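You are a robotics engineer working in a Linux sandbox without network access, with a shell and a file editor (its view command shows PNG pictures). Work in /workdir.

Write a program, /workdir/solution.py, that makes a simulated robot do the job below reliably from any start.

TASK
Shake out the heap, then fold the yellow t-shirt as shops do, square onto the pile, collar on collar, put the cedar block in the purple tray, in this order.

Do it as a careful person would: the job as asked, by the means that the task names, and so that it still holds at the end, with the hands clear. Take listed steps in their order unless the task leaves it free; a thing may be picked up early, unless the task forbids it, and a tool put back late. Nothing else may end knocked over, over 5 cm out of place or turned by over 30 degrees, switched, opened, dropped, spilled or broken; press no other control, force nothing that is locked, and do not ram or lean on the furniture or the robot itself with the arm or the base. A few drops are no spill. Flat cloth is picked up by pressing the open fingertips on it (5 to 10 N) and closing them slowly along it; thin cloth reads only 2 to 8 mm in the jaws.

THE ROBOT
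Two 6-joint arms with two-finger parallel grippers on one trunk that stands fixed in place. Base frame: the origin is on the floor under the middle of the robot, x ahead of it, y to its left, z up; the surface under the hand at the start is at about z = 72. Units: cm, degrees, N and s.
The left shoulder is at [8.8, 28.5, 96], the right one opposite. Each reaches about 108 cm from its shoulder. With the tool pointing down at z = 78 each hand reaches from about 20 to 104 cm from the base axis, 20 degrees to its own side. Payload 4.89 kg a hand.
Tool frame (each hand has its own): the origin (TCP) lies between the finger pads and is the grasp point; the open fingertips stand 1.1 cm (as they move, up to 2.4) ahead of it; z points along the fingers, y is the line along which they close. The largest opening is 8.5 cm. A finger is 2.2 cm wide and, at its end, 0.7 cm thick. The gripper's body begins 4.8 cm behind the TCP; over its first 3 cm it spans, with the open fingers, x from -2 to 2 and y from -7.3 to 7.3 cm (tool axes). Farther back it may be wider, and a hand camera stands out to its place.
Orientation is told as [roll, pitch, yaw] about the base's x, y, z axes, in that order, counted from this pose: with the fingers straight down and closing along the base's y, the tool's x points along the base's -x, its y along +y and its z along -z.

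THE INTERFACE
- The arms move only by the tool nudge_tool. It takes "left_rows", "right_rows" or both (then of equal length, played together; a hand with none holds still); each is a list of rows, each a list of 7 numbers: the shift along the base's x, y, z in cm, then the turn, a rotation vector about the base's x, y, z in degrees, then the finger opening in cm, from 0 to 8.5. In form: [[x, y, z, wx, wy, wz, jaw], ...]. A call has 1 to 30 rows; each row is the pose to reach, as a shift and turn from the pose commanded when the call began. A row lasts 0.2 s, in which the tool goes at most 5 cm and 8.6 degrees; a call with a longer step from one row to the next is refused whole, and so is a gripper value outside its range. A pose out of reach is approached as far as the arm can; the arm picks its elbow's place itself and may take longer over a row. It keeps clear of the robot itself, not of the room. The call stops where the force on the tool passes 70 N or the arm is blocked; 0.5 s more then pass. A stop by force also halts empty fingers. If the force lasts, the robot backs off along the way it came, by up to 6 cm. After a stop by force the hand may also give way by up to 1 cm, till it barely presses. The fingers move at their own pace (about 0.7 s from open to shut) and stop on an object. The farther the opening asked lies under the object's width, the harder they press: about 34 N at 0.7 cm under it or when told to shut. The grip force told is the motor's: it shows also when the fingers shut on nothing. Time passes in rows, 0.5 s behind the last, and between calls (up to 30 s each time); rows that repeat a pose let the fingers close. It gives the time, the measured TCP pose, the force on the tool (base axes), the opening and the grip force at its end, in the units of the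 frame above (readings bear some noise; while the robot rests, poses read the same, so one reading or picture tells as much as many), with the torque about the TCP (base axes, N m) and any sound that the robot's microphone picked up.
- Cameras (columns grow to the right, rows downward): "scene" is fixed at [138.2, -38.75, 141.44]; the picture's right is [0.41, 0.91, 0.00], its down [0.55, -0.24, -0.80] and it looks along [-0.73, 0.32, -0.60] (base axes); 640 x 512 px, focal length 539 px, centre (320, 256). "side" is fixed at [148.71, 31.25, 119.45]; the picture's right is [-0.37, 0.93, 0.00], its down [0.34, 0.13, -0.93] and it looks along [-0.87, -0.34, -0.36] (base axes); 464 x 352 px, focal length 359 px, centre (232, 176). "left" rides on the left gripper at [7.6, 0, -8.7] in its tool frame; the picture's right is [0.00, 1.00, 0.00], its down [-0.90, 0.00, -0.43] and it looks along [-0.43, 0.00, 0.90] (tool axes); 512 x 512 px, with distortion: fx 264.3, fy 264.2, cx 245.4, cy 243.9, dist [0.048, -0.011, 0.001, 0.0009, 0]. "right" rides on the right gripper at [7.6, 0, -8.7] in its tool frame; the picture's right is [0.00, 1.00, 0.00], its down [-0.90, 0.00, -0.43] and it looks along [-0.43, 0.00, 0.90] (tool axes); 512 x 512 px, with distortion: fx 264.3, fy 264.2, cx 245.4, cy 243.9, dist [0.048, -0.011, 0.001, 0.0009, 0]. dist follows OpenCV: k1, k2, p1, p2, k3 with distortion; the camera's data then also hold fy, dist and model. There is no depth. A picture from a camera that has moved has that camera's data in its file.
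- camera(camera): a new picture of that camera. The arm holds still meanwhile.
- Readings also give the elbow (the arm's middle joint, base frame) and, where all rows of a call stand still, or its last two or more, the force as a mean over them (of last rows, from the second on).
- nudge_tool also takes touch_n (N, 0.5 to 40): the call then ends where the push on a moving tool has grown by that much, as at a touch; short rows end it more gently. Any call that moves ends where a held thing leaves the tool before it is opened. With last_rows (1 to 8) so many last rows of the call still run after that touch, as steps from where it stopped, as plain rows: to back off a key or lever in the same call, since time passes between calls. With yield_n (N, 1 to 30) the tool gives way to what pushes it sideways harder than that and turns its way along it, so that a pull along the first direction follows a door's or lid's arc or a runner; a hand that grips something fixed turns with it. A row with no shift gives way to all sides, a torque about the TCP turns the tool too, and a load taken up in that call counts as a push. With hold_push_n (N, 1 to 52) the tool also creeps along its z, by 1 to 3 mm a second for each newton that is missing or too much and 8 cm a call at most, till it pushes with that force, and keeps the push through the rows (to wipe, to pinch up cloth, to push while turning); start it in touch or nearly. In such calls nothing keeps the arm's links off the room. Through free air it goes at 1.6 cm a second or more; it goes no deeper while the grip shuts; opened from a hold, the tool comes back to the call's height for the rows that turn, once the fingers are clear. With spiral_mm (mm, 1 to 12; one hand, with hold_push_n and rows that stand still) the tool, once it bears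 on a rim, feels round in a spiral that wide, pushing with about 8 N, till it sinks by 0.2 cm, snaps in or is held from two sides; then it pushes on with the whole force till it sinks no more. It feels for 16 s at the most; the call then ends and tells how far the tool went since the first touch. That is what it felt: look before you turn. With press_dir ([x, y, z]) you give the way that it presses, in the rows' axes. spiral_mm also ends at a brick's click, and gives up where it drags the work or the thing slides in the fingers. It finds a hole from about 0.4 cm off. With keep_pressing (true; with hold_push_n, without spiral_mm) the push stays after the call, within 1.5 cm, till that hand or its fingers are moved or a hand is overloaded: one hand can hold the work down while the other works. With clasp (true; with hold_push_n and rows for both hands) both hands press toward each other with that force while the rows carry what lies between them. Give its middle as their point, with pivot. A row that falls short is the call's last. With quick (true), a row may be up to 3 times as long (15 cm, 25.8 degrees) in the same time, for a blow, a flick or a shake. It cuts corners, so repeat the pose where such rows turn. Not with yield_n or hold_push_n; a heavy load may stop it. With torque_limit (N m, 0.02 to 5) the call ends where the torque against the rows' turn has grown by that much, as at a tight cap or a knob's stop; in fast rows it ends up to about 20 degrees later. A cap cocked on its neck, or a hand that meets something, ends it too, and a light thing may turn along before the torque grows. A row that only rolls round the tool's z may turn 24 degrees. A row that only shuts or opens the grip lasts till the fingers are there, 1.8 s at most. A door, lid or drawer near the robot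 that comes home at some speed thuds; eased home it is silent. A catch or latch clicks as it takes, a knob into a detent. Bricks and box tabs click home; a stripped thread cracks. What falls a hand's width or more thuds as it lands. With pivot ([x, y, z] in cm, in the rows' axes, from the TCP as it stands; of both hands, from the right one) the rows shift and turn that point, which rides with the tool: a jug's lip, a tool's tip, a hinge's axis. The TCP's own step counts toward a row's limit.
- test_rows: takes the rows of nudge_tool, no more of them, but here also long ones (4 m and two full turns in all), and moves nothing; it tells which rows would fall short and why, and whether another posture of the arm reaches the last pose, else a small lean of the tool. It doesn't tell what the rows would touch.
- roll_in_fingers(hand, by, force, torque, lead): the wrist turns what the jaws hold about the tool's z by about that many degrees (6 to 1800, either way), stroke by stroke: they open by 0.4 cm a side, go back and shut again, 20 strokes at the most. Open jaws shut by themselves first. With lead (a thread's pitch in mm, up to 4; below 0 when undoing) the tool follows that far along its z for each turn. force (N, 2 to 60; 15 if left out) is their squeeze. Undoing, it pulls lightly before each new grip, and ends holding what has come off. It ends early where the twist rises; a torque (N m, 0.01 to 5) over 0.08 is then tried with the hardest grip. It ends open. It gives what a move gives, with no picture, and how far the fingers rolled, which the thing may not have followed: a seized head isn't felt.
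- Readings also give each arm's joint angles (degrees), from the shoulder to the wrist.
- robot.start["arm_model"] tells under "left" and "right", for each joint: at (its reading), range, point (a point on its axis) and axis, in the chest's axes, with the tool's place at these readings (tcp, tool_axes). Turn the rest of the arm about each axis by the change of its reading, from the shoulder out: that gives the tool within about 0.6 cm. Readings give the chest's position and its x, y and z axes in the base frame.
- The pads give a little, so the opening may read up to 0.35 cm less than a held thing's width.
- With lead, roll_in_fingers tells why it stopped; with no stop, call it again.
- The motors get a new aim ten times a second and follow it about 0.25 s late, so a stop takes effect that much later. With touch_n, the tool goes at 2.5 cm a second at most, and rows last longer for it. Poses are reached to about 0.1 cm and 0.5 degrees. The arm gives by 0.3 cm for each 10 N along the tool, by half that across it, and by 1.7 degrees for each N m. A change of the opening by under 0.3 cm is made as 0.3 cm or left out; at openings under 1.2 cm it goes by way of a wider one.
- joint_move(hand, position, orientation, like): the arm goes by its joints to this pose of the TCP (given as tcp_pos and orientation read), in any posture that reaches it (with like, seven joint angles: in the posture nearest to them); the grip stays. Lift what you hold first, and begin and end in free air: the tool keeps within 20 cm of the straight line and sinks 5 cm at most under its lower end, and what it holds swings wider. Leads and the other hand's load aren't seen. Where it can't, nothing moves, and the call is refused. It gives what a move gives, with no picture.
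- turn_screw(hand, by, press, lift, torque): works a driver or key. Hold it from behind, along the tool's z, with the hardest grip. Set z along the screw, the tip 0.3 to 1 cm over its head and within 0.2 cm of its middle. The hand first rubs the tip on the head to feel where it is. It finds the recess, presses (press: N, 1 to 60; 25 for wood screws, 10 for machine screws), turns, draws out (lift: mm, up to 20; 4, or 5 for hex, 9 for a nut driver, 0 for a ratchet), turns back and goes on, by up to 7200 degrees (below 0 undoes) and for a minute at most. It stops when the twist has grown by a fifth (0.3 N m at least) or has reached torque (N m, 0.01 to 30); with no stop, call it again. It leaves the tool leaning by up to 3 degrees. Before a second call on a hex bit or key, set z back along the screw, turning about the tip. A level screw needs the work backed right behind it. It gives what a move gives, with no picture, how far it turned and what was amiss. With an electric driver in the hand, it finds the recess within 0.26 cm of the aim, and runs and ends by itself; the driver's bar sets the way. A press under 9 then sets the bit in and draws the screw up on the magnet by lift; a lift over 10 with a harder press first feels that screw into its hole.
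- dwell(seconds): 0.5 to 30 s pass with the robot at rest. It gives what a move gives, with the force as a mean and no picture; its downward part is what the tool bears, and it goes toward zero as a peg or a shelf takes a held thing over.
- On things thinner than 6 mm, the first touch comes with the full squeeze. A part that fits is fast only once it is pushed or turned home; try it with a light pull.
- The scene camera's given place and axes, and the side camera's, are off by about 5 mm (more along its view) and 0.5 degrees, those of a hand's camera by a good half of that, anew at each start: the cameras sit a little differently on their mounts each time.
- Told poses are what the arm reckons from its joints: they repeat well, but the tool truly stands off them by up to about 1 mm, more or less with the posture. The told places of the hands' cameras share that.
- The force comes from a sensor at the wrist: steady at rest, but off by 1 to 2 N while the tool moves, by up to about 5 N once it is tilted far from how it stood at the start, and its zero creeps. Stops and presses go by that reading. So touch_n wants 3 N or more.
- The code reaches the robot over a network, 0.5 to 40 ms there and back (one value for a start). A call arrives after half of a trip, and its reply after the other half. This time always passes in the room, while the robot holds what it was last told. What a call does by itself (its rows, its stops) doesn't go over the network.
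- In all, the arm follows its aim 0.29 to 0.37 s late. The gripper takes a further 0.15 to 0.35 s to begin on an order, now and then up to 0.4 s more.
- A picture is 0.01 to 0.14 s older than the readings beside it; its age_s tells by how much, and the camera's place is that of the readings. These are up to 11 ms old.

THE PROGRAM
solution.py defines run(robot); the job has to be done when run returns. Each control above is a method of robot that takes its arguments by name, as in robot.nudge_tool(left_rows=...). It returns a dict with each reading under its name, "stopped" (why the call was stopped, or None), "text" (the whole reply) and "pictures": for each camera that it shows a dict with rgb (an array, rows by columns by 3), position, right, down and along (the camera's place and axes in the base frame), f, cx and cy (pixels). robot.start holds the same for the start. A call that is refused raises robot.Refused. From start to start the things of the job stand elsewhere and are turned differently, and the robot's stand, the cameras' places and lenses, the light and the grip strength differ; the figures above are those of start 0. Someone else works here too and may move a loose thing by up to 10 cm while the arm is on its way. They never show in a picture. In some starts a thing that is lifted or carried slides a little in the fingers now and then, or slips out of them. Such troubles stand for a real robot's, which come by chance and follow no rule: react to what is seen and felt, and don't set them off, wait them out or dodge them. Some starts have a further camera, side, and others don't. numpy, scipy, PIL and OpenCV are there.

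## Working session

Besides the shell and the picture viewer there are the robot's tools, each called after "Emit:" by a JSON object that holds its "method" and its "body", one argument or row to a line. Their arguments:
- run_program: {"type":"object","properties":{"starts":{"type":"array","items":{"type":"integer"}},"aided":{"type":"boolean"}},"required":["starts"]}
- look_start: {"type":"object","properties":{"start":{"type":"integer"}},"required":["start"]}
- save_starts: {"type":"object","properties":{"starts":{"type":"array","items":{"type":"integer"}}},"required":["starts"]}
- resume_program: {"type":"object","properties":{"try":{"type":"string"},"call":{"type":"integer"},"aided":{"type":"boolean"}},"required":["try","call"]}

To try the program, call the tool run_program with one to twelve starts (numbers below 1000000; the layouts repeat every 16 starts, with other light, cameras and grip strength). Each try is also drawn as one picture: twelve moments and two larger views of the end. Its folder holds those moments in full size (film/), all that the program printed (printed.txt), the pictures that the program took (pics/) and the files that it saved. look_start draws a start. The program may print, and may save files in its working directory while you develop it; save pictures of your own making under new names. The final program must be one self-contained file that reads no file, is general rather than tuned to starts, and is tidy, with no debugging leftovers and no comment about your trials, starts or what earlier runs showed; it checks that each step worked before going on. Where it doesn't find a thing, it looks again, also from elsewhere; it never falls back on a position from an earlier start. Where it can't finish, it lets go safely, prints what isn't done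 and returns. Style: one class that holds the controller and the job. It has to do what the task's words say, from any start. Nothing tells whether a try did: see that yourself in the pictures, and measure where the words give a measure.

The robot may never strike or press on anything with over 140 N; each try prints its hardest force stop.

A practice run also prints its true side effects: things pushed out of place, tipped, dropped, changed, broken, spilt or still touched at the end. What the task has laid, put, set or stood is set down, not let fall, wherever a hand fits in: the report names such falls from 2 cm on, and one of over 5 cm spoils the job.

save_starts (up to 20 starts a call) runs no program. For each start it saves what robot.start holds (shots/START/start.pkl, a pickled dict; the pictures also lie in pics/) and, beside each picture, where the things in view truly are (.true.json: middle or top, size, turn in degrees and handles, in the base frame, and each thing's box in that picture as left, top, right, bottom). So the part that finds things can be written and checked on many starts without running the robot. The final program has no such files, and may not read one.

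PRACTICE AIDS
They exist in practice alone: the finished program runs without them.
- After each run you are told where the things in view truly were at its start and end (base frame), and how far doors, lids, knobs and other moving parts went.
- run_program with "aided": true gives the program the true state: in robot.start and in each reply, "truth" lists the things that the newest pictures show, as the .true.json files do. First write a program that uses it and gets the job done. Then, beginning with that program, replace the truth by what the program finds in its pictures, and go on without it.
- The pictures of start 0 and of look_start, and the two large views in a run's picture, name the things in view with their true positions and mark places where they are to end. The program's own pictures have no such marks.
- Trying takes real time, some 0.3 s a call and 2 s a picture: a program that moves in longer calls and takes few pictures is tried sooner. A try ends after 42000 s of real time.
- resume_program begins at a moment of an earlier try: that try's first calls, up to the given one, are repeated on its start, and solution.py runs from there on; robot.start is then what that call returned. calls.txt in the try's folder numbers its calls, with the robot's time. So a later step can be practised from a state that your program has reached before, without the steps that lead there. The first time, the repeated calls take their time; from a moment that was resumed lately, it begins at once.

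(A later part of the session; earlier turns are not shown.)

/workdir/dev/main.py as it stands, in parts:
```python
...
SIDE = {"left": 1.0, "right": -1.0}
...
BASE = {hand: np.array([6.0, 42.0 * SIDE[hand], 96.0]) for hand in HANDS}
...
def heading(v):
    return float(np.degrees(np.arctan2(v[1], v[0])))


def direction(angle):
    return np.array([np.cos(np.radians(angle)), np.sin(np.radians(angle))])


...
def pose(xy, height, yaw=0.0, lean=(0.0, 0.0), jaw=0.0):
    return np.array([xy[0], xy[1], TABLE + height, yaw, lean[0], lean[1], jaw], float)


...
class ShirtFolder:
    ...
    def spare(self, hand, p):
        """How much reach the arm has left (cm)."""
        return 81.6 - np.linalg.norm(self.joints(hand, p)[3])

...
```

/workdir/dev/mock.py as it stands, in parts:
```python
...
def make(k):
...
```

View /workdir/dev/o.png

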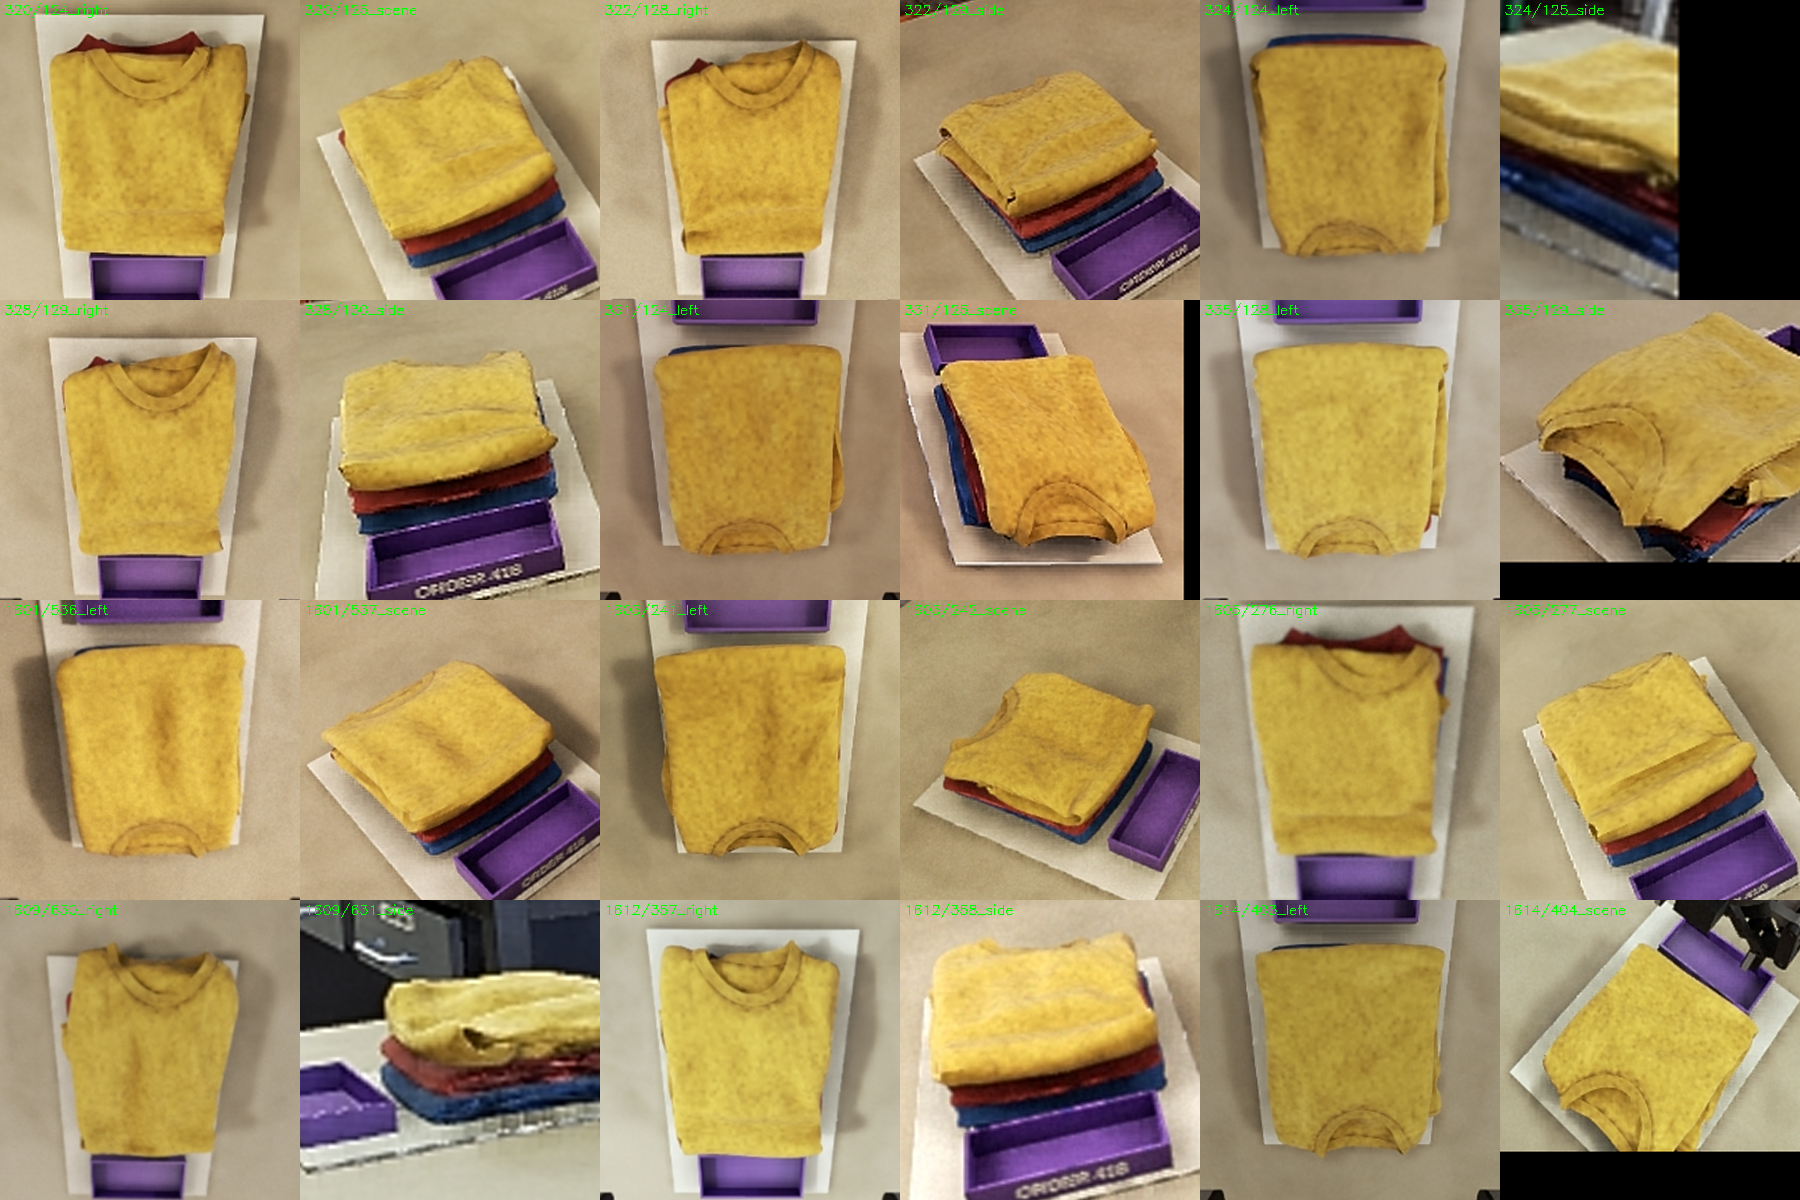

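```bash
cd /workdir && grep -h "front" runs/026_start324/log.txt | cut -c1-100; grep -h "plans\| flat \|front\|laid" runs/026_start1601/log.txt | cut -c1-200 | sed -n 36,100p; echo; grep -h "front" runs/026_start1609/log.txt | cut -c1-100; echo; sed -n '/on pile/,$p' runs/026_start320/log.txt | cut -c1-220
```

```text
[  912  83.2] front [7.699999809265137, 8.0]
[ 1296 113.8] front [5.099999904632568, 5.800000190734863]
[ 2225 195.5] front [23.0]
[ 4267 465.6] front [64.0999984741211, 67.5]
[ 4268 465.6] plans [-7.7, -10.9, -0.5, -7.7, -10.9, -0.5, -9.7, -6.3, -0.5, -9.7, -6.3, -0.5]
[ 4416 490.7]   laid | [ 44.7 -9.9 73.2 -44.8 0.1 0.1] F [1.7, -0.1, -0.6] T [4.0, -2.0] w 0.43 j -4 -3 | [ 75.2 -10. 73.2 41.6 -0.6 -0.1] F [-0.8, -0.4, 0.6] T [5.0, 12.0] w 0.32 j -27 27
[ 4429 496.0] flat [59.8, -12.5, 89.4] 1.03 1.88 -0.37
[ 4430 496.0] front [63.20000076293945, 60.900001525878906]
[ 4431 496.0] plans [-12.6, -15.7, -0.5, -12.6, -15.7, -0.5, -9.7, -7.5, -0.5, -9.7, -7.5, -0.5]
[ 4593 520.6]   laid | [ 45.4 -9.8 73.2 -46.1 0.4 0.1] F [1.8, 0.2, 0.1] T [-1.0, -4.0] w 0.29 j -5 -5 | [74.6 -9.9 73.2 44.4 -1. -0.1] F [-2.3, 0.4, 0.9] T [-6.0, -5.0] w 0.36 j -29 30
[ 4608 525.9] flat [61.1, -12.6, 89.9] 0.87 1.34 -0.09
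[ 4608 525.9] front [61.29999923706055, 61.29999923706055]
[ 4609 525.9] plans [-12.0, -15.2, -0.5, -12.0, -15.2, -0.5, -9.8, -9.7, -0.5, -9.8, -9.7, -0.5]
[ 4762 552.5]   laid | [75.2 -9.9 73.2 57.6 -0.6 -0.2] F [-1.7, 0.4, -0.3] T [-3.0, 8.0] w 0.32 j 86 86 | [ 44.8 -9.9 73.2 131.8 0. 0. ] F [1.7, -0.4, 0.9] T [7.0, -14.0] w 0.29 j -108 108
[ 4775 559.0] flat [59.3, -12.9, 85.7] 0.98 1.28 -0.14
[ 4775 559.0] front [60.29999923706055, 64.5]
[ 4776 559.0] plans [-8.3, -11.5, -0.5, -8.3, -11.5, -0.5, -9.1, -11.3, -0.5, -9.1, -11.3, -0.5]
[ 4919 582.8]   laid | [ 45.3 -9.8 73.3 -49. 0.2 0.2] F [2.2, 0.0, 0.1] T [2.0, -6.0] w 0.29 j -8 -8 | [74.7 -9.9 73.2 58.5 -0.8 -0.2] F [-2.0, 0.7, 0.3] T [-11.0, 4.0] w 0.32 j -44 44
[ 4932 588.1] flat [59.3, -13.2, 85.8] 1.1 1.49 0.14
[ 4932 588.1] front [60.29999923706055, 66.0]
[ 4933 588.1] plans [-8.1, -11.3, -0.5, -8.1, -11.3, -0.5, -10.8, -8.7, -0.5, -10.8, -8.7, -0.5]
[ 5071 612.3]   laid | [ 45.1 -9.9 73.3 -45.6 0.1 -0. ] F [2.1, 0.6, 0.1] T [-7.0, 0.0] w 0.36 j -4 -5 | [74.8 -9.9 73.2 48.8 -0.4 -0. ] F [-1.6, 0.4, 0.6] T [-6.0, 3.0] w 0.32 j -34 34
[ 5091 624.6] flat [61.3, -12.9, 89.3] 1.04 1.45 -0.18
[ 5091 624.6] front [55.599998474121094, 60.79999923706055]
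[ 5092 624.6] plans [-13.3, -16.4, -0.5, -13.3, -16.4, -0.5, -8.8, -10.4, -0.5, -8.8, -10.4, -0.5]
[ 5244 650.2]   laid | [ 45.3 -9.9 73.2 -48.2 0.1 -0.1] F [1.9, 0.5, 0.4] T [-8.0, 1.0] w 0.4 j -7 -7 | [74.9 -9.8 73.2 57.2 -0.5 -0.4] F [-1.3, 0.3, 0.3] T [-7.0, 4.0] w 0.32 j -42 42
[ 5259 655.5] flat [61.1, -13.3, 89.4] 1.04 1.46 -0.41
[ 5259 655.5] front [61.29999923706055, 65.69999694824219]
[ 5260 655.5] plans [-14.1, -17.2, -0.5, -14.1, -17.2, -0.5, -9.7, -9.5, -0.5, -9.7, -9.5, -0.5]
[ 5425 679.8]   laid | [ 45. -9.9 73.3 -46.7 -0.1 -0.2] F [2.1, 0.4, 0.0] T [-6.0, -2.0] w 0.29 j -6 -6 | [75. -9.9 73.2 54.3 -0.5 -0.1] F [-1.8, -0.2, 0.6] T [3.0, 1.0] w 0.32 j -40 40
[ 5439 685.1] flat [59.3, -12.8, 83.8] 1.06 1.5 -0.09
[ 5439 685.1] front [62.400001525878906, 61.79999923706055]
[ 5440 685.1] plans [-4.7, -7.9, -0.5, -4.7, -7.9, -0.5, -10.8, -9.1, -0.5, -10.8, -9.1, -0.5]
[ 5622 709.9]   laid | [ 45.4 -9.9 73.2 -47.7 0.3 0.1] F [2.2, 0.4, 0.0] T [-7.0, 5.0] w 0.32 j -7 -7 | [74.6 -9.9 73.2 52.3 -0.6 -0.2] F [-1.3, -0.4, 1.1] T [6.0, 6.0] w 0.32 j -37 38
[ 5637 715.2] flat [60.7, -13.0, 87.3] 1.04 1.5 -0.08
[ 5637 715.2] front [62.599998474121094, 61.5]
[ 5638 715.2] plans [-5.7, -2.3, -0.5, -5.7, -2.3, -0.5, 1.1, -6.3, -0.5, 1.1, -6.3, -0.5]
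[ 5865 741.7]   laid | [ 83.6 11.4 73.2 -21.5 12.5 32.5] F [-0.1, 0.7, -0.4] T [-12.0, 16.0] w 0.29 j -23 -23 | [ 55.8 11.4 73.2 43.1 -23.9 25.6] F [0.6, -0.1, 1.1] T [1.0, -13.0] w 0.29 j 6 -6
[ 5886 748.3] flat [71.1, 14.0, -87.1] 1.04 5.28 -0.47
[ 5886 748.3] plans [6.6, 5.6, 6.8, 5.8]
[ 6040 767.0]   laid | [80.9 26. 73.1 26.6 0.4 -0.3] F [0.5, 0.1, -0.2] T [-2.0, 7.0] w 0.0 j 29 28 | [ 81. -2. 73.1 -27.8 0.2 0.1] F [-0.5, -0.1, 1.4] T [-1.0, -2.0] w 0.32 j 47 -47
[ 6065 771.7] plans [6.7, 5.7, 6.7, 5.7]
[ 6300 795.0]   laid | [81. 29.3 73.2 -2.2 0.1 -0.2] F [0.1, -2.2, 0.0] T [-5.0, 0.0] w 0.32 j -3 -3 | [81. -5.3 73.3 -8.6 -0.1 0.3] F [0.0, 2.3, 1.3] T [-1.0, 1.0] w 0.32 j 26 -25
[ 6317 799.8] flat [47.0, 12.2, -10.9] 1.76 4.35 -0.8
[ 6317 799.8] plans [7.6, 6.6]
[ 6480 821.3]   laid | [ 81. 29.1 73.2 -33.6 0.1 -0.2] F [0.5, -2.0, -0.2] T [-3.0, 7.0] w 0.32 j -34 -34 | [80.9 -5.1 73.2 21.3 0.1 0.3] F [-0.4, 1.6, 1.1] T [6.0, -3.0] w 0.36 j -4 4
[ 6496 826.0] plans [7.6, 6.6]
[ 6633 846.7]   laid | [80.9 27. 73.2 41. 0.3 -0.2] F [0.3, -1.8, -0.1] T [-12.0, 4.0] w 0.29 j 42 42 | [ 80.9 -2.9 73.3 -37.9 0.1 0.1] F [-0.7, 1.9, 1.4] T [6.0, -8.0] w 0.4 j 56 -56
[ 6646 851.4] flat [83.2, 9.7, -176.8] 6.95 7.8 5.65
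[ 6647 851.4] plans [4.7, -48.3, -18.5, 2.3, -1.3, -2.4, 4.7, -48.3, -18.5, 2.3, -1.3, -2.4]
[ 6805 875.3]   laid | [44.3 29.6 73.3 53.4 0.1 0. ] F [2.3, -0.2, 0.6] T [-1.0, 0.0] w 0.29 j 52 52 | [ 75.7 29.6 73.3 144.3 -13.4 -13.5] F [-3.5, 0.2, 1.6] T [-12.0, -20.0] w 0.29 j -106 107
[ 6819 882.2] flat [61.6, 32.3, -86.3] 3.83 3.75 4.27
[ 6820 882.2] plans [5.1, -39.1, -40.5, 5.1, -39.1, -40.5, 2.1, -3.9, -5.3, 5.5, -21.5, -1.8]
[ 7010 907.9]   laid | [44.4 29.6 73.2 59.8 0.2 -0.1] F [2.3, -0.6, 0.1] T [2.0, -6.0] w 0.4 j 58 58 | [ 75.5 29.7 73.2 98.9 -13.5 -13.6] F [-3.7, -0.3, 1.7] T [-5.0, -14.0] w 0.29 j -61 61
[ 7032 913.9] flat [57.3, 35.5, -79.3] 5.16 6.32 3.94
[ 7032 913.9] plans [6.8, 5.8, 5.7, 4.7]
[ 7223 938.1]   laid | [ 81. 33.7 73.1 -27.9 -0.1 -0.3] F [0.3, -0.6, 0.0] T [-6.0, 5.0] w 0.32 j -32 -32 | [81. -9.7 73.2 41.1 -0.1 0.2] F [-0.4, 0.2, 1.6] T [6.0, -3.0] w 0.32 j -27 27
[ 7236 942.8] flat [49.2, 11.8, -5.0] 2.37 2.56 1.08
[ 7236 942.8] front [12.699999809265137, 18.200000762939453]
[ 7237 942.8] plans [4.7, -9.9, -4.9, 6.7, -37.2, -37.9, 4.7, -9.9, -4.9, 6.7, -37.2, -37.9]
[ 7460 968.8]   laid | [ 45.1 -9.1 73.2 -39.6 -0.1 0.1] F [1.8, 0.5, 0.2] T [-6.0, -2.0] w 0.32 j 1 1 | [75. -9.2 73.3 47.3 -0.5 0.1] F [-1.2, 0.2, 1.0] T [-3.0, 10.0] w 0.32 j -32 32
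[ 7479 974.1] flat [59.6, -11.3, 88.5] 1.38 0.58 -0.26
[ 7479 974.1] front [8.300000190734863, 8.399999618530273]
[ 7480 974.1] plans [-14.7, -18.0, 7.6, -14.7, -18.0, 7.6, 12.2, -47.4, -16.5, 7.4, 12.2, -47.4, -16.5, 7.4]
[ 7713 1001.0]   laid | [ 84.3 24.1 73.2 -48.6 0.1 -0. ] F [0.5, -1.5, 0.1] T [-9.0, 6.0] w 0.29 j -45 -45 | [84.4 -5.6 73.3 49.9 -0. 0.4] F [-0.7, 1.6, 0.8] T [4.0, -11.0] w 0.43 j -34 34
[ 7741 1014.4] flat [87.0, 10.1, -176.5] 1.3 0.6 -0.62
[ 7741 1014.4] front [11.800000190734863, 8.699999809265137]
[ 7742 1014.4] plans [2.3, 0.9, 2.5, 2.5]

[  977  87.7] front [6.199999809265137, 5.5]
[ 1362 118.8] front [8.199999809265137, 6.099999904632568]
[ 4109 433.1] front [55.0, 52.599998474121094]
[ 4280 465.8] front [4.599999904632568, 4.300000190734863]
[ 4466 497.3] front [7.0, 6.199999809265137]
[ 6599 795.5] front [55.29999923706055, 49.20000076293945]
[ 6795 829.7] front [3.700000047683716, 3.4000000953674316]
[ 6979 862.8] front [7.900000095367432, 6.199999809265137]
[ 7670 943.3] front [22.299999237060547]
[ 8485 1034.9] front [3.5, 2.0999999046325684]
[ 8713 1065.9] front [6.5, 5.199999809265137]
[ 9481 1160.5] front [62.20000076293945]

[ 2225 199.2] on pile [-0.4, -0.2] -5.16 [21.6, 18.8] 0.08 [[-1.6, -0.4], [0.0, 0.5]] 0.62
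[ 2226 199.2] front [56.5]
[ 2228 201.9] snap 10 [68.1, -40.3] 372
[ 2228 201.9] found [84.5, -40.0] 90.0 15.0 7.0
[ 2232 204.5] snap 11 [68.1, -40.3] 372
[ 2232 204.5] found [82.4, 29.3] 71.57 5.14 3.79
[ 2239 211.9]   gripped | [ 82.4 29.4 72.2 -18.4 0.1 0.2] F [0.3, -0.6, -0.4] T [10.0, 3.0] w 4.8 j -19 -19 | [ 42. -42. 102.1 0.3 -0.1 -0.1] F [-0.1, 0.2, -0.3] T [-4.0, -5.0] w 4.02 j -22 22
[ 2239 211.9] block [2.0, 1.5] 8.0 0.0 True
[ 2243 215.1]   carried | [62. -0. 73.6 -0.2 0.1 0.5] F [0.8, -1.5, 0.7] T [25.0, 11.0] w 4.8 j 26 26 | [ 42. -42. 102.1 0.3 -0.1 -0.1] F [-0.7, 0.2, 0.0] T [-4.0, -12.0] w 4.02 j -22 22
[ 2245 216.4]   set | [62. -0. 72.8 -0.2 -0.1 0.2] F [-0.2, -0.8, 1.9] T [10.0, -5.0] w 4.8 j 26 26 | [ 42. -42. 102.1 0.3 -0.1 -0.1] F [-0.5, 0.1, -0.3] T [-2.0, -10.0] w 4.02 j -22 22
[ 2252 222.9] snap 12 [68.1, -40.3] 372
[ 2252 222.9] found [84.5, -40.0] 90.0 15.0 7.0
[ 2255 225.9] snap 13 [68.1, -40.3] 372
[ 2255 225.9] found [64.1, 0.4] 90.0 5.25 3.75
[ 2263 234.1]   gripped | [ 42. 42.1 102. 0.1 0.1 -0.3] F [-0.1, -0.3, 0.9] T [3.0, -5.0] w 4.06 j -22 -22 | [64.1 0.4 72.3 0.2 -0.1 -0. ] F [-0.5, 0.3, -0.3] T [-6.0, -10.0] w 4.8 j 25 -25
[ 2263 234.1] block [2.0, 1.5] 8.0 0.0 True
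[ 2266 236.5]     ! stopped in row 10 (right hand): the held thing left the tool; the commanded pose is now the measured one
[ 2266 236.5] SETBACK an arm was held up: stopped in row 10 (right hand): the held thing left the tool; the commanded pose is now the measured one
[ 2272 242.7] snap 14 [68.1, -40.3] 372
[ 2272 242.7] found [84.5, -40.0] 90.0 15.0 7.0
[ 2274 243.9] snap 15 [68.1, -40.3] 372
[ 2274 243.9] found [76.5, -15.6] 71.56 6.25 3.64
[ 2283 251.4] snap 16 [70.5, -41.8] 443
[ 2283 251.4] found [84.4, -39.9] 90.0 14.75 7.25
[ 2286 253.4] snap 17 [70.5, -41.8] 443
[ 2286 253.4] found [76.5, -15.5] 71.57 5.14 3.72
[ 2292 259.9]   gripped | [ 42. 42.1 102. 0.1 0. -0.3] F [0.2, -0.3, 0.8] T [3.0, 1.0] w 4.02 j -22 -22 | [ 76.6 -15.5 72.2 -18.5 -0.2 -0.2] F [-0.3, 0.1, -0.4] T [-1.0, -8.0] w 4.84 j 29 -29
[ 2292 259.9] block [2.0, 1.5] 8.0 0.0 True
[ 2295 262.2]     ! stopped in row 9 (right hand): the held thing left the tool; the commanded pose is now the measured one
[ 2295 262.2] SETBACK an arm was held up: stopped in row 9 (right hand): the held thing left the tool; the commanded pose is now the measured one
[ 2301 268.2] snap 18 [70.5, -41.8] 443
[ 2301 268.2] found [84.5, -40.0] 90.0 15.0 7.0
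[ 2303 269.4] snap 19 [70.5, -41.8] 443
[ 2303 269.4] found [86.7, -23.2] -83.66 5.88 4.03
[ 2312 276.8] snap 20 [70.5, -41.8] 443
[ 2312 276.8] found [84.4, -40.0] 90.0 15.0 7.25
[ 2315 279.3] snap 21 [70.5, -41.8] 443
[ 2315 279.3] found [86.7, -23.2] -84.29 5.1 3.78
[ 2323 287.5]   gripped | [ 42. 42.1 102. 0.1 -0.1 -0.4] F [-0.1, -0.4, 1.3] T [6.0, -3.0] w 4.06 j -22 -22 | [ 86.7 -23.2 72.2 5.6 0.1 0. ] F [-0.6, 0.0, -0.4] T [0.0, -11.0] w 4.8 j -2 2
[ 2323 287.5] block [2.0, 1.5] 8.0 0.0 True
[ 2326 290.3]   carried | [ 42. 42. 102. 0.1 -0.1 -0.4] F [-0.6, -0.6, 0.0] T [9.0, -9.0] w 4.06 j -22 -22 | [ 84.4 -40. 76.8 0.1 0.1 0. ] F [-0.8, 0.7, -0.1] T [-9.0, -12.0] w 4.8 j -9 8
[ 2330 292.8]   set | [ 42. 42.1 102. 0.1 -0.1 -0.4] F [-0.8, 0.0, 0.5] T [0.0, -14.0] w 4.06 j -22 -22 | [ 84.4 -40. 73.1 0.2 0.1 0. ] F [-0.4, 0.2, 0.6] T [-5.0, -12.0] w 4.8 j -8 9
[ 2335 297.6] snap 22 [70.5, -41.8] 443
[ 2335 297.6] found [84.5, -40.0] 90.0 15.0 7.0
[ 2337 298.9] snap 23 [70.5, -41.8] 443
[ 2337 298.9] found [84.9, -40.0] 90.0 5.0 3.25
[ 2339 301.4] END
```

```bash
cd /workdir && cat dev/fin.py; grep -h "package\|short\|open\|margin\|hung\| over \|on pile\|tugged" runs/026_start1609/log.txt | cut -c1-230 | uniq -f 3
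```

```text
import sys,re; sys.path.insert(0,'/workdir/dev')
from util import *
# fin.py run tag [starts]: the pictures taken at log lines (by clock) -> rows
def pics_at(d,t,w=.45):
    calls=[l.split() for l in open(d+'/calls.txt')]; cams=[c for c in calls if c[3]=='camera']
    fs=[f for f in sorted(glob.glob(d+'/pics/*.png')) if '/000_' not in f]
    return [f for c,f in zip(cams[len(cams)-len(fs):],fs) if abs(float(c[1])-t)<=w]
def times(d,tag): return [float(re.match(r'\[ *\d+ +([\d.]+)\]',l).group(1)) for l in open(d+'/log.txt') if re.match(r'\[ *\d+ +[\d.]+\] +'+tag,l)]
def crop(f,size):
    p=loadpic(f); im=p['rgb']; c=im.astype(float)+4
    m=((c[...,2]/c[...,1]<.5)&(c[...,1]/c[...,0]>.62)&(c[...,0]>80)).astype(np.uint8); m=cv2.morphologyEx(m,cv2.MORPH_OPEN,np.ones((5,5)))
    n,l,st,ce=cv2.connectedComponentsWithStats(m)
    if n<2: u,h=np.array(im.shape[1::-1])/2,200
    else: k=1+np.argmax(st[1:,4]); u=st[k,:2]+st[k,2:4]/2; h=max(max(st[k,2:4])*.72,40)
    s=size/2/h; M=np.array([[s,0,size/2-s*u[0]],[0,s,size/2-s*u[1]]]); o=cv2.warpAffine(im,M,(size,size),flags=cv2.INTER_CUBIC)
    cv2.putText(o,f.split('start')[-1].replace('/pics','').replace('.png',''),(4,14),0,.45,(0,255,0),1); return o
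if __name__=='__main__':
    run,size,cols=sys.argv[1],int(sys.argv[2]),int(sys.argv[3]); tags=sys.argv[4].split(','); ims=[]
    for d in ([f'runs/{run}_start{s}' for s in sys.argv[5:]] or sorted(glob.glob(f'runs/{run}_start*'),key=lambda d:int(d.split('start')[1]))):
        for tag in tags:
            name,i,j=(tag.split(':')+['-1','0'])[:3] if tag.count(':')==0 else tag.split(':')
            try: ims.append(crop(pics_at(d,times(d,name)[int(i)])[int(j)],size))
            except Exception as e: ims.append(np.zeros((size,size,3),np.uint8))
    save('dev/o.png',montage(ims,cols))
[ 1836 172.4] package [73.9, 0.7, -175.4] [21.8, 18.4] 0.06
[ 1836 172.4] short [0.0, 0.0] spots [7.7, -7.4] [7.7, 7.4] [63.2, 7.3, 72.9, -85.4, -7.5, 24.5, 5.0]
[ 1836 172.4] open 21 [[-4.7, 26.6], [-6.1, 31.9], [-11.2, 36.0], [-19.8, 39.2], [-49.5, 46.6]]
[ 1836 172.4] short [0.0, 0.0] spots [7.7, -7.4] [7.7, 7.4] [63.2, 7.3, 72.9, -85.4, -7.5, 24.5, 5.0]
[ 1836 172.4] open 21 [[-4.7, 26.6], [-6.7, 31.3], [-11.9, 35.2], [-20.1, 38.4], [-49.5, 46.6]]
[ 1836 172.4] short [0.0, 0.0] spots [7.7, -7.4] [7.7, 7.4] [63.2, 7.3, 72.9, -85.4, -7.5, 24.5, 5.0]
[ 1836 172.4] open 21 [[-4.7, 26.6], [-7.6, 30.7], [-12.7, 34.2], [-21.2, 37.7], [-49.5, 46.6]]
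[ 1836 172.4] short [0.0, 0.0] spots [7.7, -7.4] [7.7, 7.4] [63.2, 7.3, 72.9, -85.4, -7.5, 24.5, 5.0]
[ 1836 172.4] open 21 [[-4.7, 26.6], [-8.6, 29.5], [-14.1, 32.5], [-22.4, 36.0], [-49.5, 46.6]]
[ 1836 172.4] margin [4.2, 4.2, 4.2, 4.2]
[ 2016 183.7]   hung | [ 78.6 8.8 98.2 -85.4 -2. 24.9] F [-0.5, -1.6, -0.4] T [9.0, -9.0] w 0.64 j -78 -78 | [ 79.9 -6.6 98.2 -85.5 0.2 0.3] F [0.1, -0.2, -0.4] T [15.0, 0.0] w 0.45 j 102 -102
[ 2085 187.7]   over | [ 70.9 -33.3 97.3 -89.4 -6.2 27.7] F [-0.6, -1.3, 0.2] T [5.0, -8.0] w 0.64 j -49 -49 | [ 71.1 -48.8 97.2 -89.2 0.3 0.6] F [0.1, 1.1, -0.1] T [3.0, 0.0] w 0.45 j 72 -72
[ 2239 199.9] on pile [2.2, 0.2] -4.32 [22.9, 19.1] 0.11 [[1.8, 0.1], [-2.4, 0.0]] 0.82
[ 2353 209.5]   tugged | [ 42. 42.1 102. -0.1 0. 0.3] F [-0.8, 0.1, -0.7] T [-2.0, -13.0] w 3.9 j -22 -22 | [ 90.6 -40.8 77.6 86.4 13.6 -1.9] F [-0.8, -0.5, 0.3] T [2.0, -1.0] w 0.29 j -95 95
[ 2373 214.7] on pile [0.8, 0.1] -0.05 [23.3, 19.3] 0.12 [[1.0, 0.3], [-0.6, 0.0]] 1.62
[ 4252 458.1]     ! left hand out of reach, approached as far as the arm can: row 17 (row 17: the arm would meet the other arm; short by 1.4 cm and 2.0 degrees)
[ 4276 463.0]     ! left hand out of reach, approached as far as the arm can: row 2 (row 2: the arm would meet the other arm; short by 2.7 cm and 0.0 degrees)
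[ 4755 553.2] package [72.7, 0.7, -173.9] [22.5, 18.7] 0.06
[ 4755 553.2] short [0.0, 0.0] spots [8.1, -7.4] [8.1, 7.5] [61.4, 6.9, 72.9, -83.9, -8.1, 24.3, 5.0]
[ 4755 553.2] open 20 [[-4.6, 26.1], [-6.2, 31.7], [-11.1, 35.7], [-20.1, 39.0]]
[ 4755 553.2] short [0.0, 0.0] spots [8.1, -7.4] [8.1, 7.5] [61.4, 6.9, 72.9, -83.9, -8.1, 24.3, 5.0]
[ 4755 553.2] open 20 [[-4.6, 26.1], [-6.8, 31.1], [-11.8, 34.9], [-20.4, 38.3]]
[ 4755 553.2] short [0.0, 0.0] spots [8.1, -7.4] [8.1, 7.5] [61.4, 6.9, 72.9, -83.9, -8.1, 24.3, 5.0]
[ 4755 553.2] open 20 [[-4.6, 26.1], [-7.4, 30.2], [-12.7, 33.9], [-21.1, 37.4]]
[ 4755 553.2] short [0.0, 0.0] spots [8.1, -7.4] [8.1, 7.5] [61.4, 6.9, 72.9, -83.9, -8.1, 24.3, 5.0]
[ 4755 553.2] open 20 [[-4.6, 26.1], [-8.5, 29.0], [-14.2, 32.2], [-22.4, 35.8]]
[ 4755 553.2] margin [4.3, 4.3, 4.3, 4.3]
[ 4865 565.3]   hung | [ 76.7 8.9 99.1 -83.8 -2.6 24.8] F [-0.5, -2.1, -0.4] T [4.0, -14.0] w 0.51 j -76 -76 | [ 78.4 -6.5 99. -84. -0. 0.2] F [0.3, 1.4, -1.0] T [6.0, 5.0] w 0.45 j 101 -100
[ 4903 569.1]   over | [ 70.6 -33.2 98.1 -89.7 -6.2 27.1] F [0.0, -1.3, 0.5] T [-2.0, 1.0] w 0.51 j -49 -49 | [ 70.7 -48.8 98.1 -89.4 -0.1 0.1] F [0.7, 1.9, -1.1] T [0.0, 8.0] w 0.45 j 72 -72
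[ 4977 579.7] on pile [2.8, 0.2] 1.25 [22.4, 19.7] 0.11 [[2.5, 0.6], [-3.1, -0.0]] 1.42
[ 5080 590.6]   tugged | [ 42. 42.1 102.1 -0.4 0.2 -0. ] F [-1.2, 0.1, -1.0] T [-2.0, -19.0] w 3.9 j -22 -22 | [ 90.4 -40.7 77.7 91.4 13.9 0.5] F [0.1, -0.7, -0.7] T [8.0, 10.0] w 0.32 j -99 99
[ 5103 596.1] on pile [1.9, 0.4] 1.83 [24.0, 19.7] 0.11 [[2.5, 0.9], [-1.4, -0.1]] 1.73
[ 5165 605.9]   tugged | [ 42. 42.1 102.1 -0.4 0.2 -0. ] F [-1.0, -0.2, -0.4] T [2.0, -16.0] w 3.9 j -22 -22 | [ 91. -40.7 77.7 92.2 13. 0.8] F [0.1, -0.7, 0.4] T [8.0, 5.0] w 0.32 j -99 99
[ 5180 611.4] on pile [1.0, 0.5] 3.19 [24.2, 19.7] 0.12 [[2.1, 0.9], [-0.4, -0.1]] 1.87
[ 7322 915.9] package [73.9, 0.5, -178.4] [22.0, 18.1] 0.05
[ 7322 915.9] short [0.0, 0.0] spots [7.7, -7.2] [7.7, 7.2] [63.5, 7.4, 72.9, -88.4, -6.2, 24.8, 5.0]
[ 7322 915.9] open 21 [[-4.1, 27.1], [-6.0, 32.4], [-11.0, 36.2], [-19.8, 39.4], [-49.4, 46.7]]
[ 7322 915.9] short [0.0, 0.0] spots [7.7, -7.2] [7.7, 7.2] [63.5, 7.4, 72.9, -88.4, -6.2, 24.8, 5.0]
[ 7322 915.9] open 21 [[-4.1, 27.1], [-6.5, 31.8], [-11.6, 35.4], [-20.1, 38.7], [-49.4, 46.7]]
[ 7322 915.9] short [0.0, 0.0] spots [7.7, -7.2] [7.7, 7.2] [63.5, 7.4, 72.9, -88.4, -6.2, 24.8, 5.0]
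[ 7322 915.9] open 21 [[-4.1, 27.1], [-7.0, 31.0], [-12.4, 34.5], [-21.1, 37.9], [-49.4, 46.7]]
[ 7322 915.9] short [0.0, 0.0] spots [7.7, -7.2] [7.7, 7.2] [63.5, 7.4, 72.9, -88.4, -6.2, 24.8, 5.0]
[ 7322 915.9] open 21 [[-4.1, 27.1], [-8.3, 30.0], [-13.9, 32.9], [-22.1, 36.3], [-49.4, 46.7]]
[ 7322 915.9] margin [6.2, 6.2, 6.2, 6.2]
[ 7476 927.4]   hung | [ 79. 8.3 98.4 -88.1 -0.7 24.8] F [-0.8, -1.6, -0.2] T [7.0, -14.0] w 0.61 j -80 -80 | [79.5 -6.9 98.4 91.8 -0.5 -0.3] F [-0.2, 0.3, -0.7] T [19.0, -2.0] w 0.61 j -76 76
[ 7537 931.4]   over | [ 70.8 -33.4 97.3 -89.5 -5.7 27.7] F [-1.6, -2.7, 0.2] T [22.0, -20.0] w 0.61 j -49 -49 | [ 71. -48.6 97.4 90.8 -0.4 -0.2] F [0.7, 0.9, -1.0] T [9.0, 12.0] w 0.61 j -109 108
[ 7670 943.3] on pile [1.8, 0.5] -2.4 [23.0, 19.5] 0.1 [[1.5, 0.6], [-1.8, -0.0]] 1.33
[ 9093 1118.1] package [73.8, 1.6, 185.0] [22.4, 19.3] 0.07
[ 9093 1118.1] short [0.0, 0.0] spots [7.6, -7.8] [7.6, 7.7] [63.0, 8.5, 72.9, -85.0, -7.7, 24.4, 5.0]
[ 9093 1118.1] open 21 [[-3.2, 25.5], [-4.6, 31.0], [-9.4, 34.9], [-17.7, 38.1], [-32.8, 41.8]]
[ 9094 1118.1] short [0.0, 0.0] spots [7.6, -7.8] [7.6, 7.7] [63.0, 8.5, 72.9, -85.0, -7.7, 24.4, 5.0]
[ 9094 1118.1] open 21 [[-3.2, 25.5], [-5.3, 30.4], [-10.2, 34.2], [-18.3, 37.4], [-33.2, 41.4]]
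[ 9094 1118.1] short [0.0, 0.0] spots [7.6, -7.8] [7.6, 7.7] [63.0, 8.5, 72.9, -85.0, -7.7, 24.4, 5.0]
[ 9094 1118.1] open 21 [[-3.2, 25.5], [-5.9, 29.6], [-10.8, 33.1], [-18.6, 36.4], [-33.6, 40.9]]
[ 9094 1118.1] short [0.0, 0.0] spots [7.6, -7.8] [7.6, 7.7] [63.0, 8.5, 72.9, -85.0, -7.7, 24.4, 5.0]
[ 9094 1118.1] open 21 [[-3.2, 25.5], [-7.0, 28.4], [-12.4, 31.4], [-19.9, 34.6], [-34.3, 39.9]]
[ 9094 1118.1] margin [5.0, 5.0, 5.0, 5.0]
[ 9245 1129.5]   hung | [ 78.5 10.2 98.5 -85.4 -2. 24.9] F [-1.3, -2.3, 0.3] T [15.0, -23.0] w 0.51 j -79 -78 | [ 79.8 -5.9 98.6 -84.9 -0. 0.2] F [0.6, 1.0, -0.3] T [8.0, 9.0] w 0.38 j 102 -102
[ 9301 1133.6]   over | [ 70.9 -32.1 97.4 -90.3 -4.7 26.3] F [-1.9, -2.3, 0.5] T [17.0, -21.0] w 0.51 j -51 -51 | [ 70.8 -48.4 97.5 -90. 0.1 0.3] F [-0.6, 0.8, -0.3] T [13.0, -9.0] w 0.38 j 73 -73
[ 9384 1144.2] on pile [2.4, -0.3] -8.19 [22.9, 19.8] 0.12 [[2.8, -0.1], [-2.6, 1.3]] 1.05
[ 9468 1155.7]   tugged | [ 42. 42. 102. -0.5 0.2 0.4] F [-1.6, -1.1, -1.4] T [14.0, -24.0] w 3.9 j -23 -22 | [ 91. -40.3 77.7 81.8 12.6 -4.1] F [-0.2, -1.1, 0.3] T [10.0, 2.0] w 0.32 j -91 90
[ 9481 1160.5] on pile [1.5, -0.5] -2.27 [24.3, 19.7] 0.12 [[2.2, -0.3], [-0.8, 1.1]] 1.43
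```

```bash
cd /workdir && python dev/fin.py 026 300 6 "on pile:0:0,on pile:0:1,on pile:1:0,on pile:1:1,on pile:2:0,on pile:2:1,on pile:3:0,on pile:3:1,on pile:4:0,on pile:4:1,on pile:5:0,on pile:5:1,on pile:6:0,on pile:6:1,on pile:7:0,on pile:7:1,laid:3:0,laid:-1:0" 1609; grep -n "snap\|on pile" runs/026_start1609/log.txt | grep -B1 "on pile" | grep snap | cut -c1-60
```

```text
85:[ 2238 199.9] snap 9 [79.0, -41.1] 390
91:[ 2373 214.7] snap 10 [79.9, -40.7] 394
228:[ 4976 579.7] snap 24 [78.1, -40.7] 393
235:[ 5103 596.1] snap 25 [79.0, -40.8] 419
241:[ 5180 611.4] snap 26 [79.9, -40.7] 418
364:[ 7670 943.3] snap 39 [79.1, -41.3] 401
447:[ 9384 1144.2] snap 48 [78.8, -40.0] 401
455:[ 9480 1160.5] snap 49 [79.8, -39.5] 420
```

View /workdir/dev/o.png

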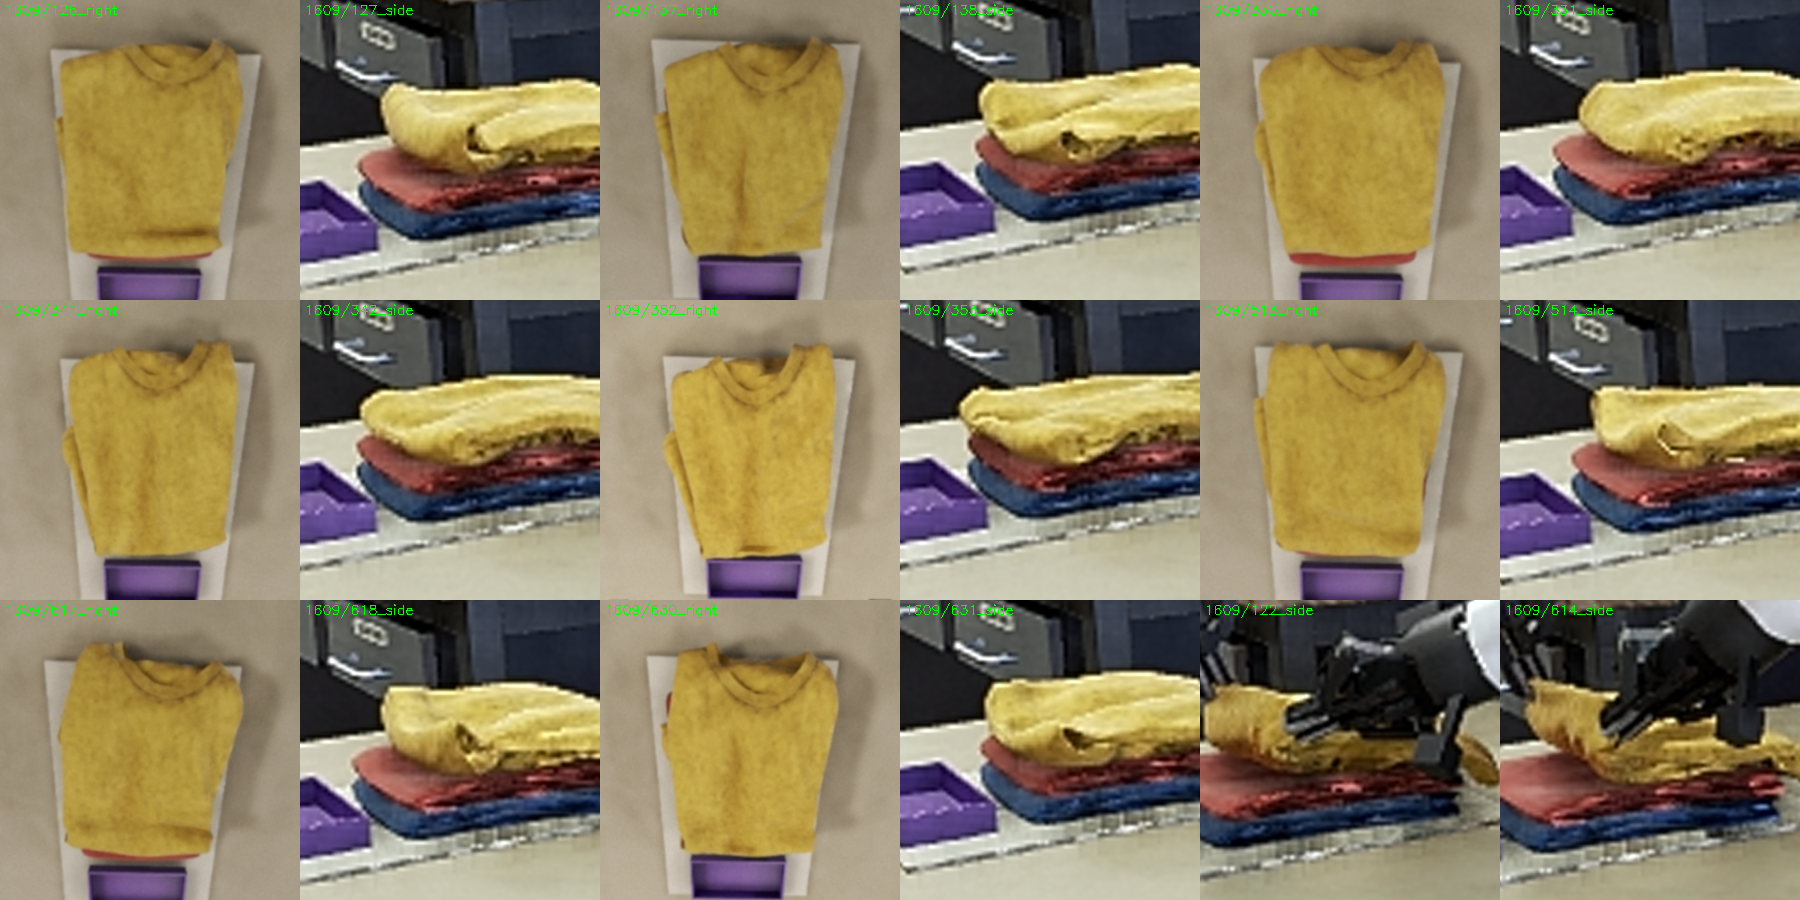

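```bash
cd /workdir/dev && cat > t36.py <<'EOF'
from mock import *
r,b=make(217)
for hand,xy,h in (('left',(85.9,-32.8),9.4),('left',(88.7,-32.8),7.1),('left',(85.,-32.8),7.1),('left',(85.9,-32.8),6.3),('right',(65.5,53.2),25.)):
    print(hand,xy,h)
    for lean in (45,55,62,68,72):
        print('  ',lean,np.array([b.spare(hand,pose(xy,h,-89,lean*direction(heading(BASE[hand][:2]-xy)+d*SIDE[hand]))) for d in (-40,-30,-20,-10,0,10,20,30,40)]).round(2).tolist())
EOF
python t36.py
```

```text
   start        t  2.3 gap  33.5 spare  21.9 twist   22 
left (85.9, -32.8) 9.4
   45 [-4.53, -2.91, -1.74, -1.06, -0.91, -1.29, -2.19, -3.56, -5.33]
   55 [-3.49, -1.76, -0.46, 0.31, 0.49, 0.04, -1.04, -2.65, -4.68]
   62 [-3.5, -1.72, -0.31, 0.57, 0.78, 0.29, -0.9, -2.68, -4.91]
   68 [-4.11, -2.23, -0.68, 0.3, 0.57, 0.05, -1.23, -3.16, -5.57]
   72 [-4.86, -2.86, -1.19, -0.12, 0.19, -0.34, -1.68, -3.71, -6.26]
left (88.7, -32.8) 7.1
   45 [-6.66, -5.06, -3.92, -3.25, -3.1, -3.48, -4.37, -5.72, -7.47]
   55 [-5.75, -4.05, -2.77, -2.0, -1.82, -2.27, -3.33, -4.93, -6.94]
   62 [-5.86, -4.1, -2.7, -1.83, -1.62, -2.11, -3.28, -5.04, -7.24]
   68 [-6.54, -4.68, -3.15, -2.17, -1.9, -2.42, -3.68, -5.59, -7.98]
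   72 [-7.34, -5.36, -3.7, -2.63, -2.33, -2.85, -4.17, -6.19, -8.71]
left (85.0, -32.8) 7.1
   45 [-3.91, -2.32, -1.17, -0.5, -0.35, -0.74, -1.64, -3.0, -4.75]
   55 [-3.0, -1.31, -0.03, 0.74, 0.91, 0.45, -0.62, -2.22, -4.24]
   62 [-3.12, -1.37, 0.02, 0.89, 1.1, 0.6, -0.58, -2.35, -4.56]
   68 [-3.82, -1.97, -0.44, 0.53, 0.79, 0.28, -1.0, -2.92, -5.31]
   72 [-4.62, -2.66, -1.01, 0.06, 0.36, -0.17, -1.5, -3.53, -6.06]
left (85.9, -32.8) 6.3
   45 [-4.61, -3.02, -1.88, -1.22, -1.07, -1.45, -2.35, -3.7, -5.45]
   55 [-3.74, -2.06, -0.78, -0.02, 0.15, -0.31, -1.37, -2.96, -4.97]
   62 [-3.89, -2.15, -0.76, 0.1, 0.31, -0.19, -1.36, -3.13, -5.33]
   68 [-4.62, -2.78, -1.25, -0.28, -0.02, -0.54, -1.8, -3.72, -6.1]
   72 [-5.44, -3.48, -1.83, -0.77, -0.47, -1.0, -2.32, -4.34, -6.86]
right (65.5, 53.2) 25.0
   45 [-8.61, -6.86, -5.6, -4.86, -4.67, -5.04, -5.95, -7.35, -9.18]
   55 [-6.74, -4.86, -3.47, -2.62, -2.41, -2.86, -3.94, -5.59, -7.69]
   62 [-6.1, -4.16, -2.65, -1.71, -1.47, -1.96, -3.16, -4.98, -7.27]
   68 [-6.1, -4.07, -2.43, -1.4, -1.11, -1.63, -2.92, -4.9, -7.37]
   72 [-6.44, -4.31, -2.55, -1.43, -1.11, -1.64, -3.0, -5.07, -7.68]
```

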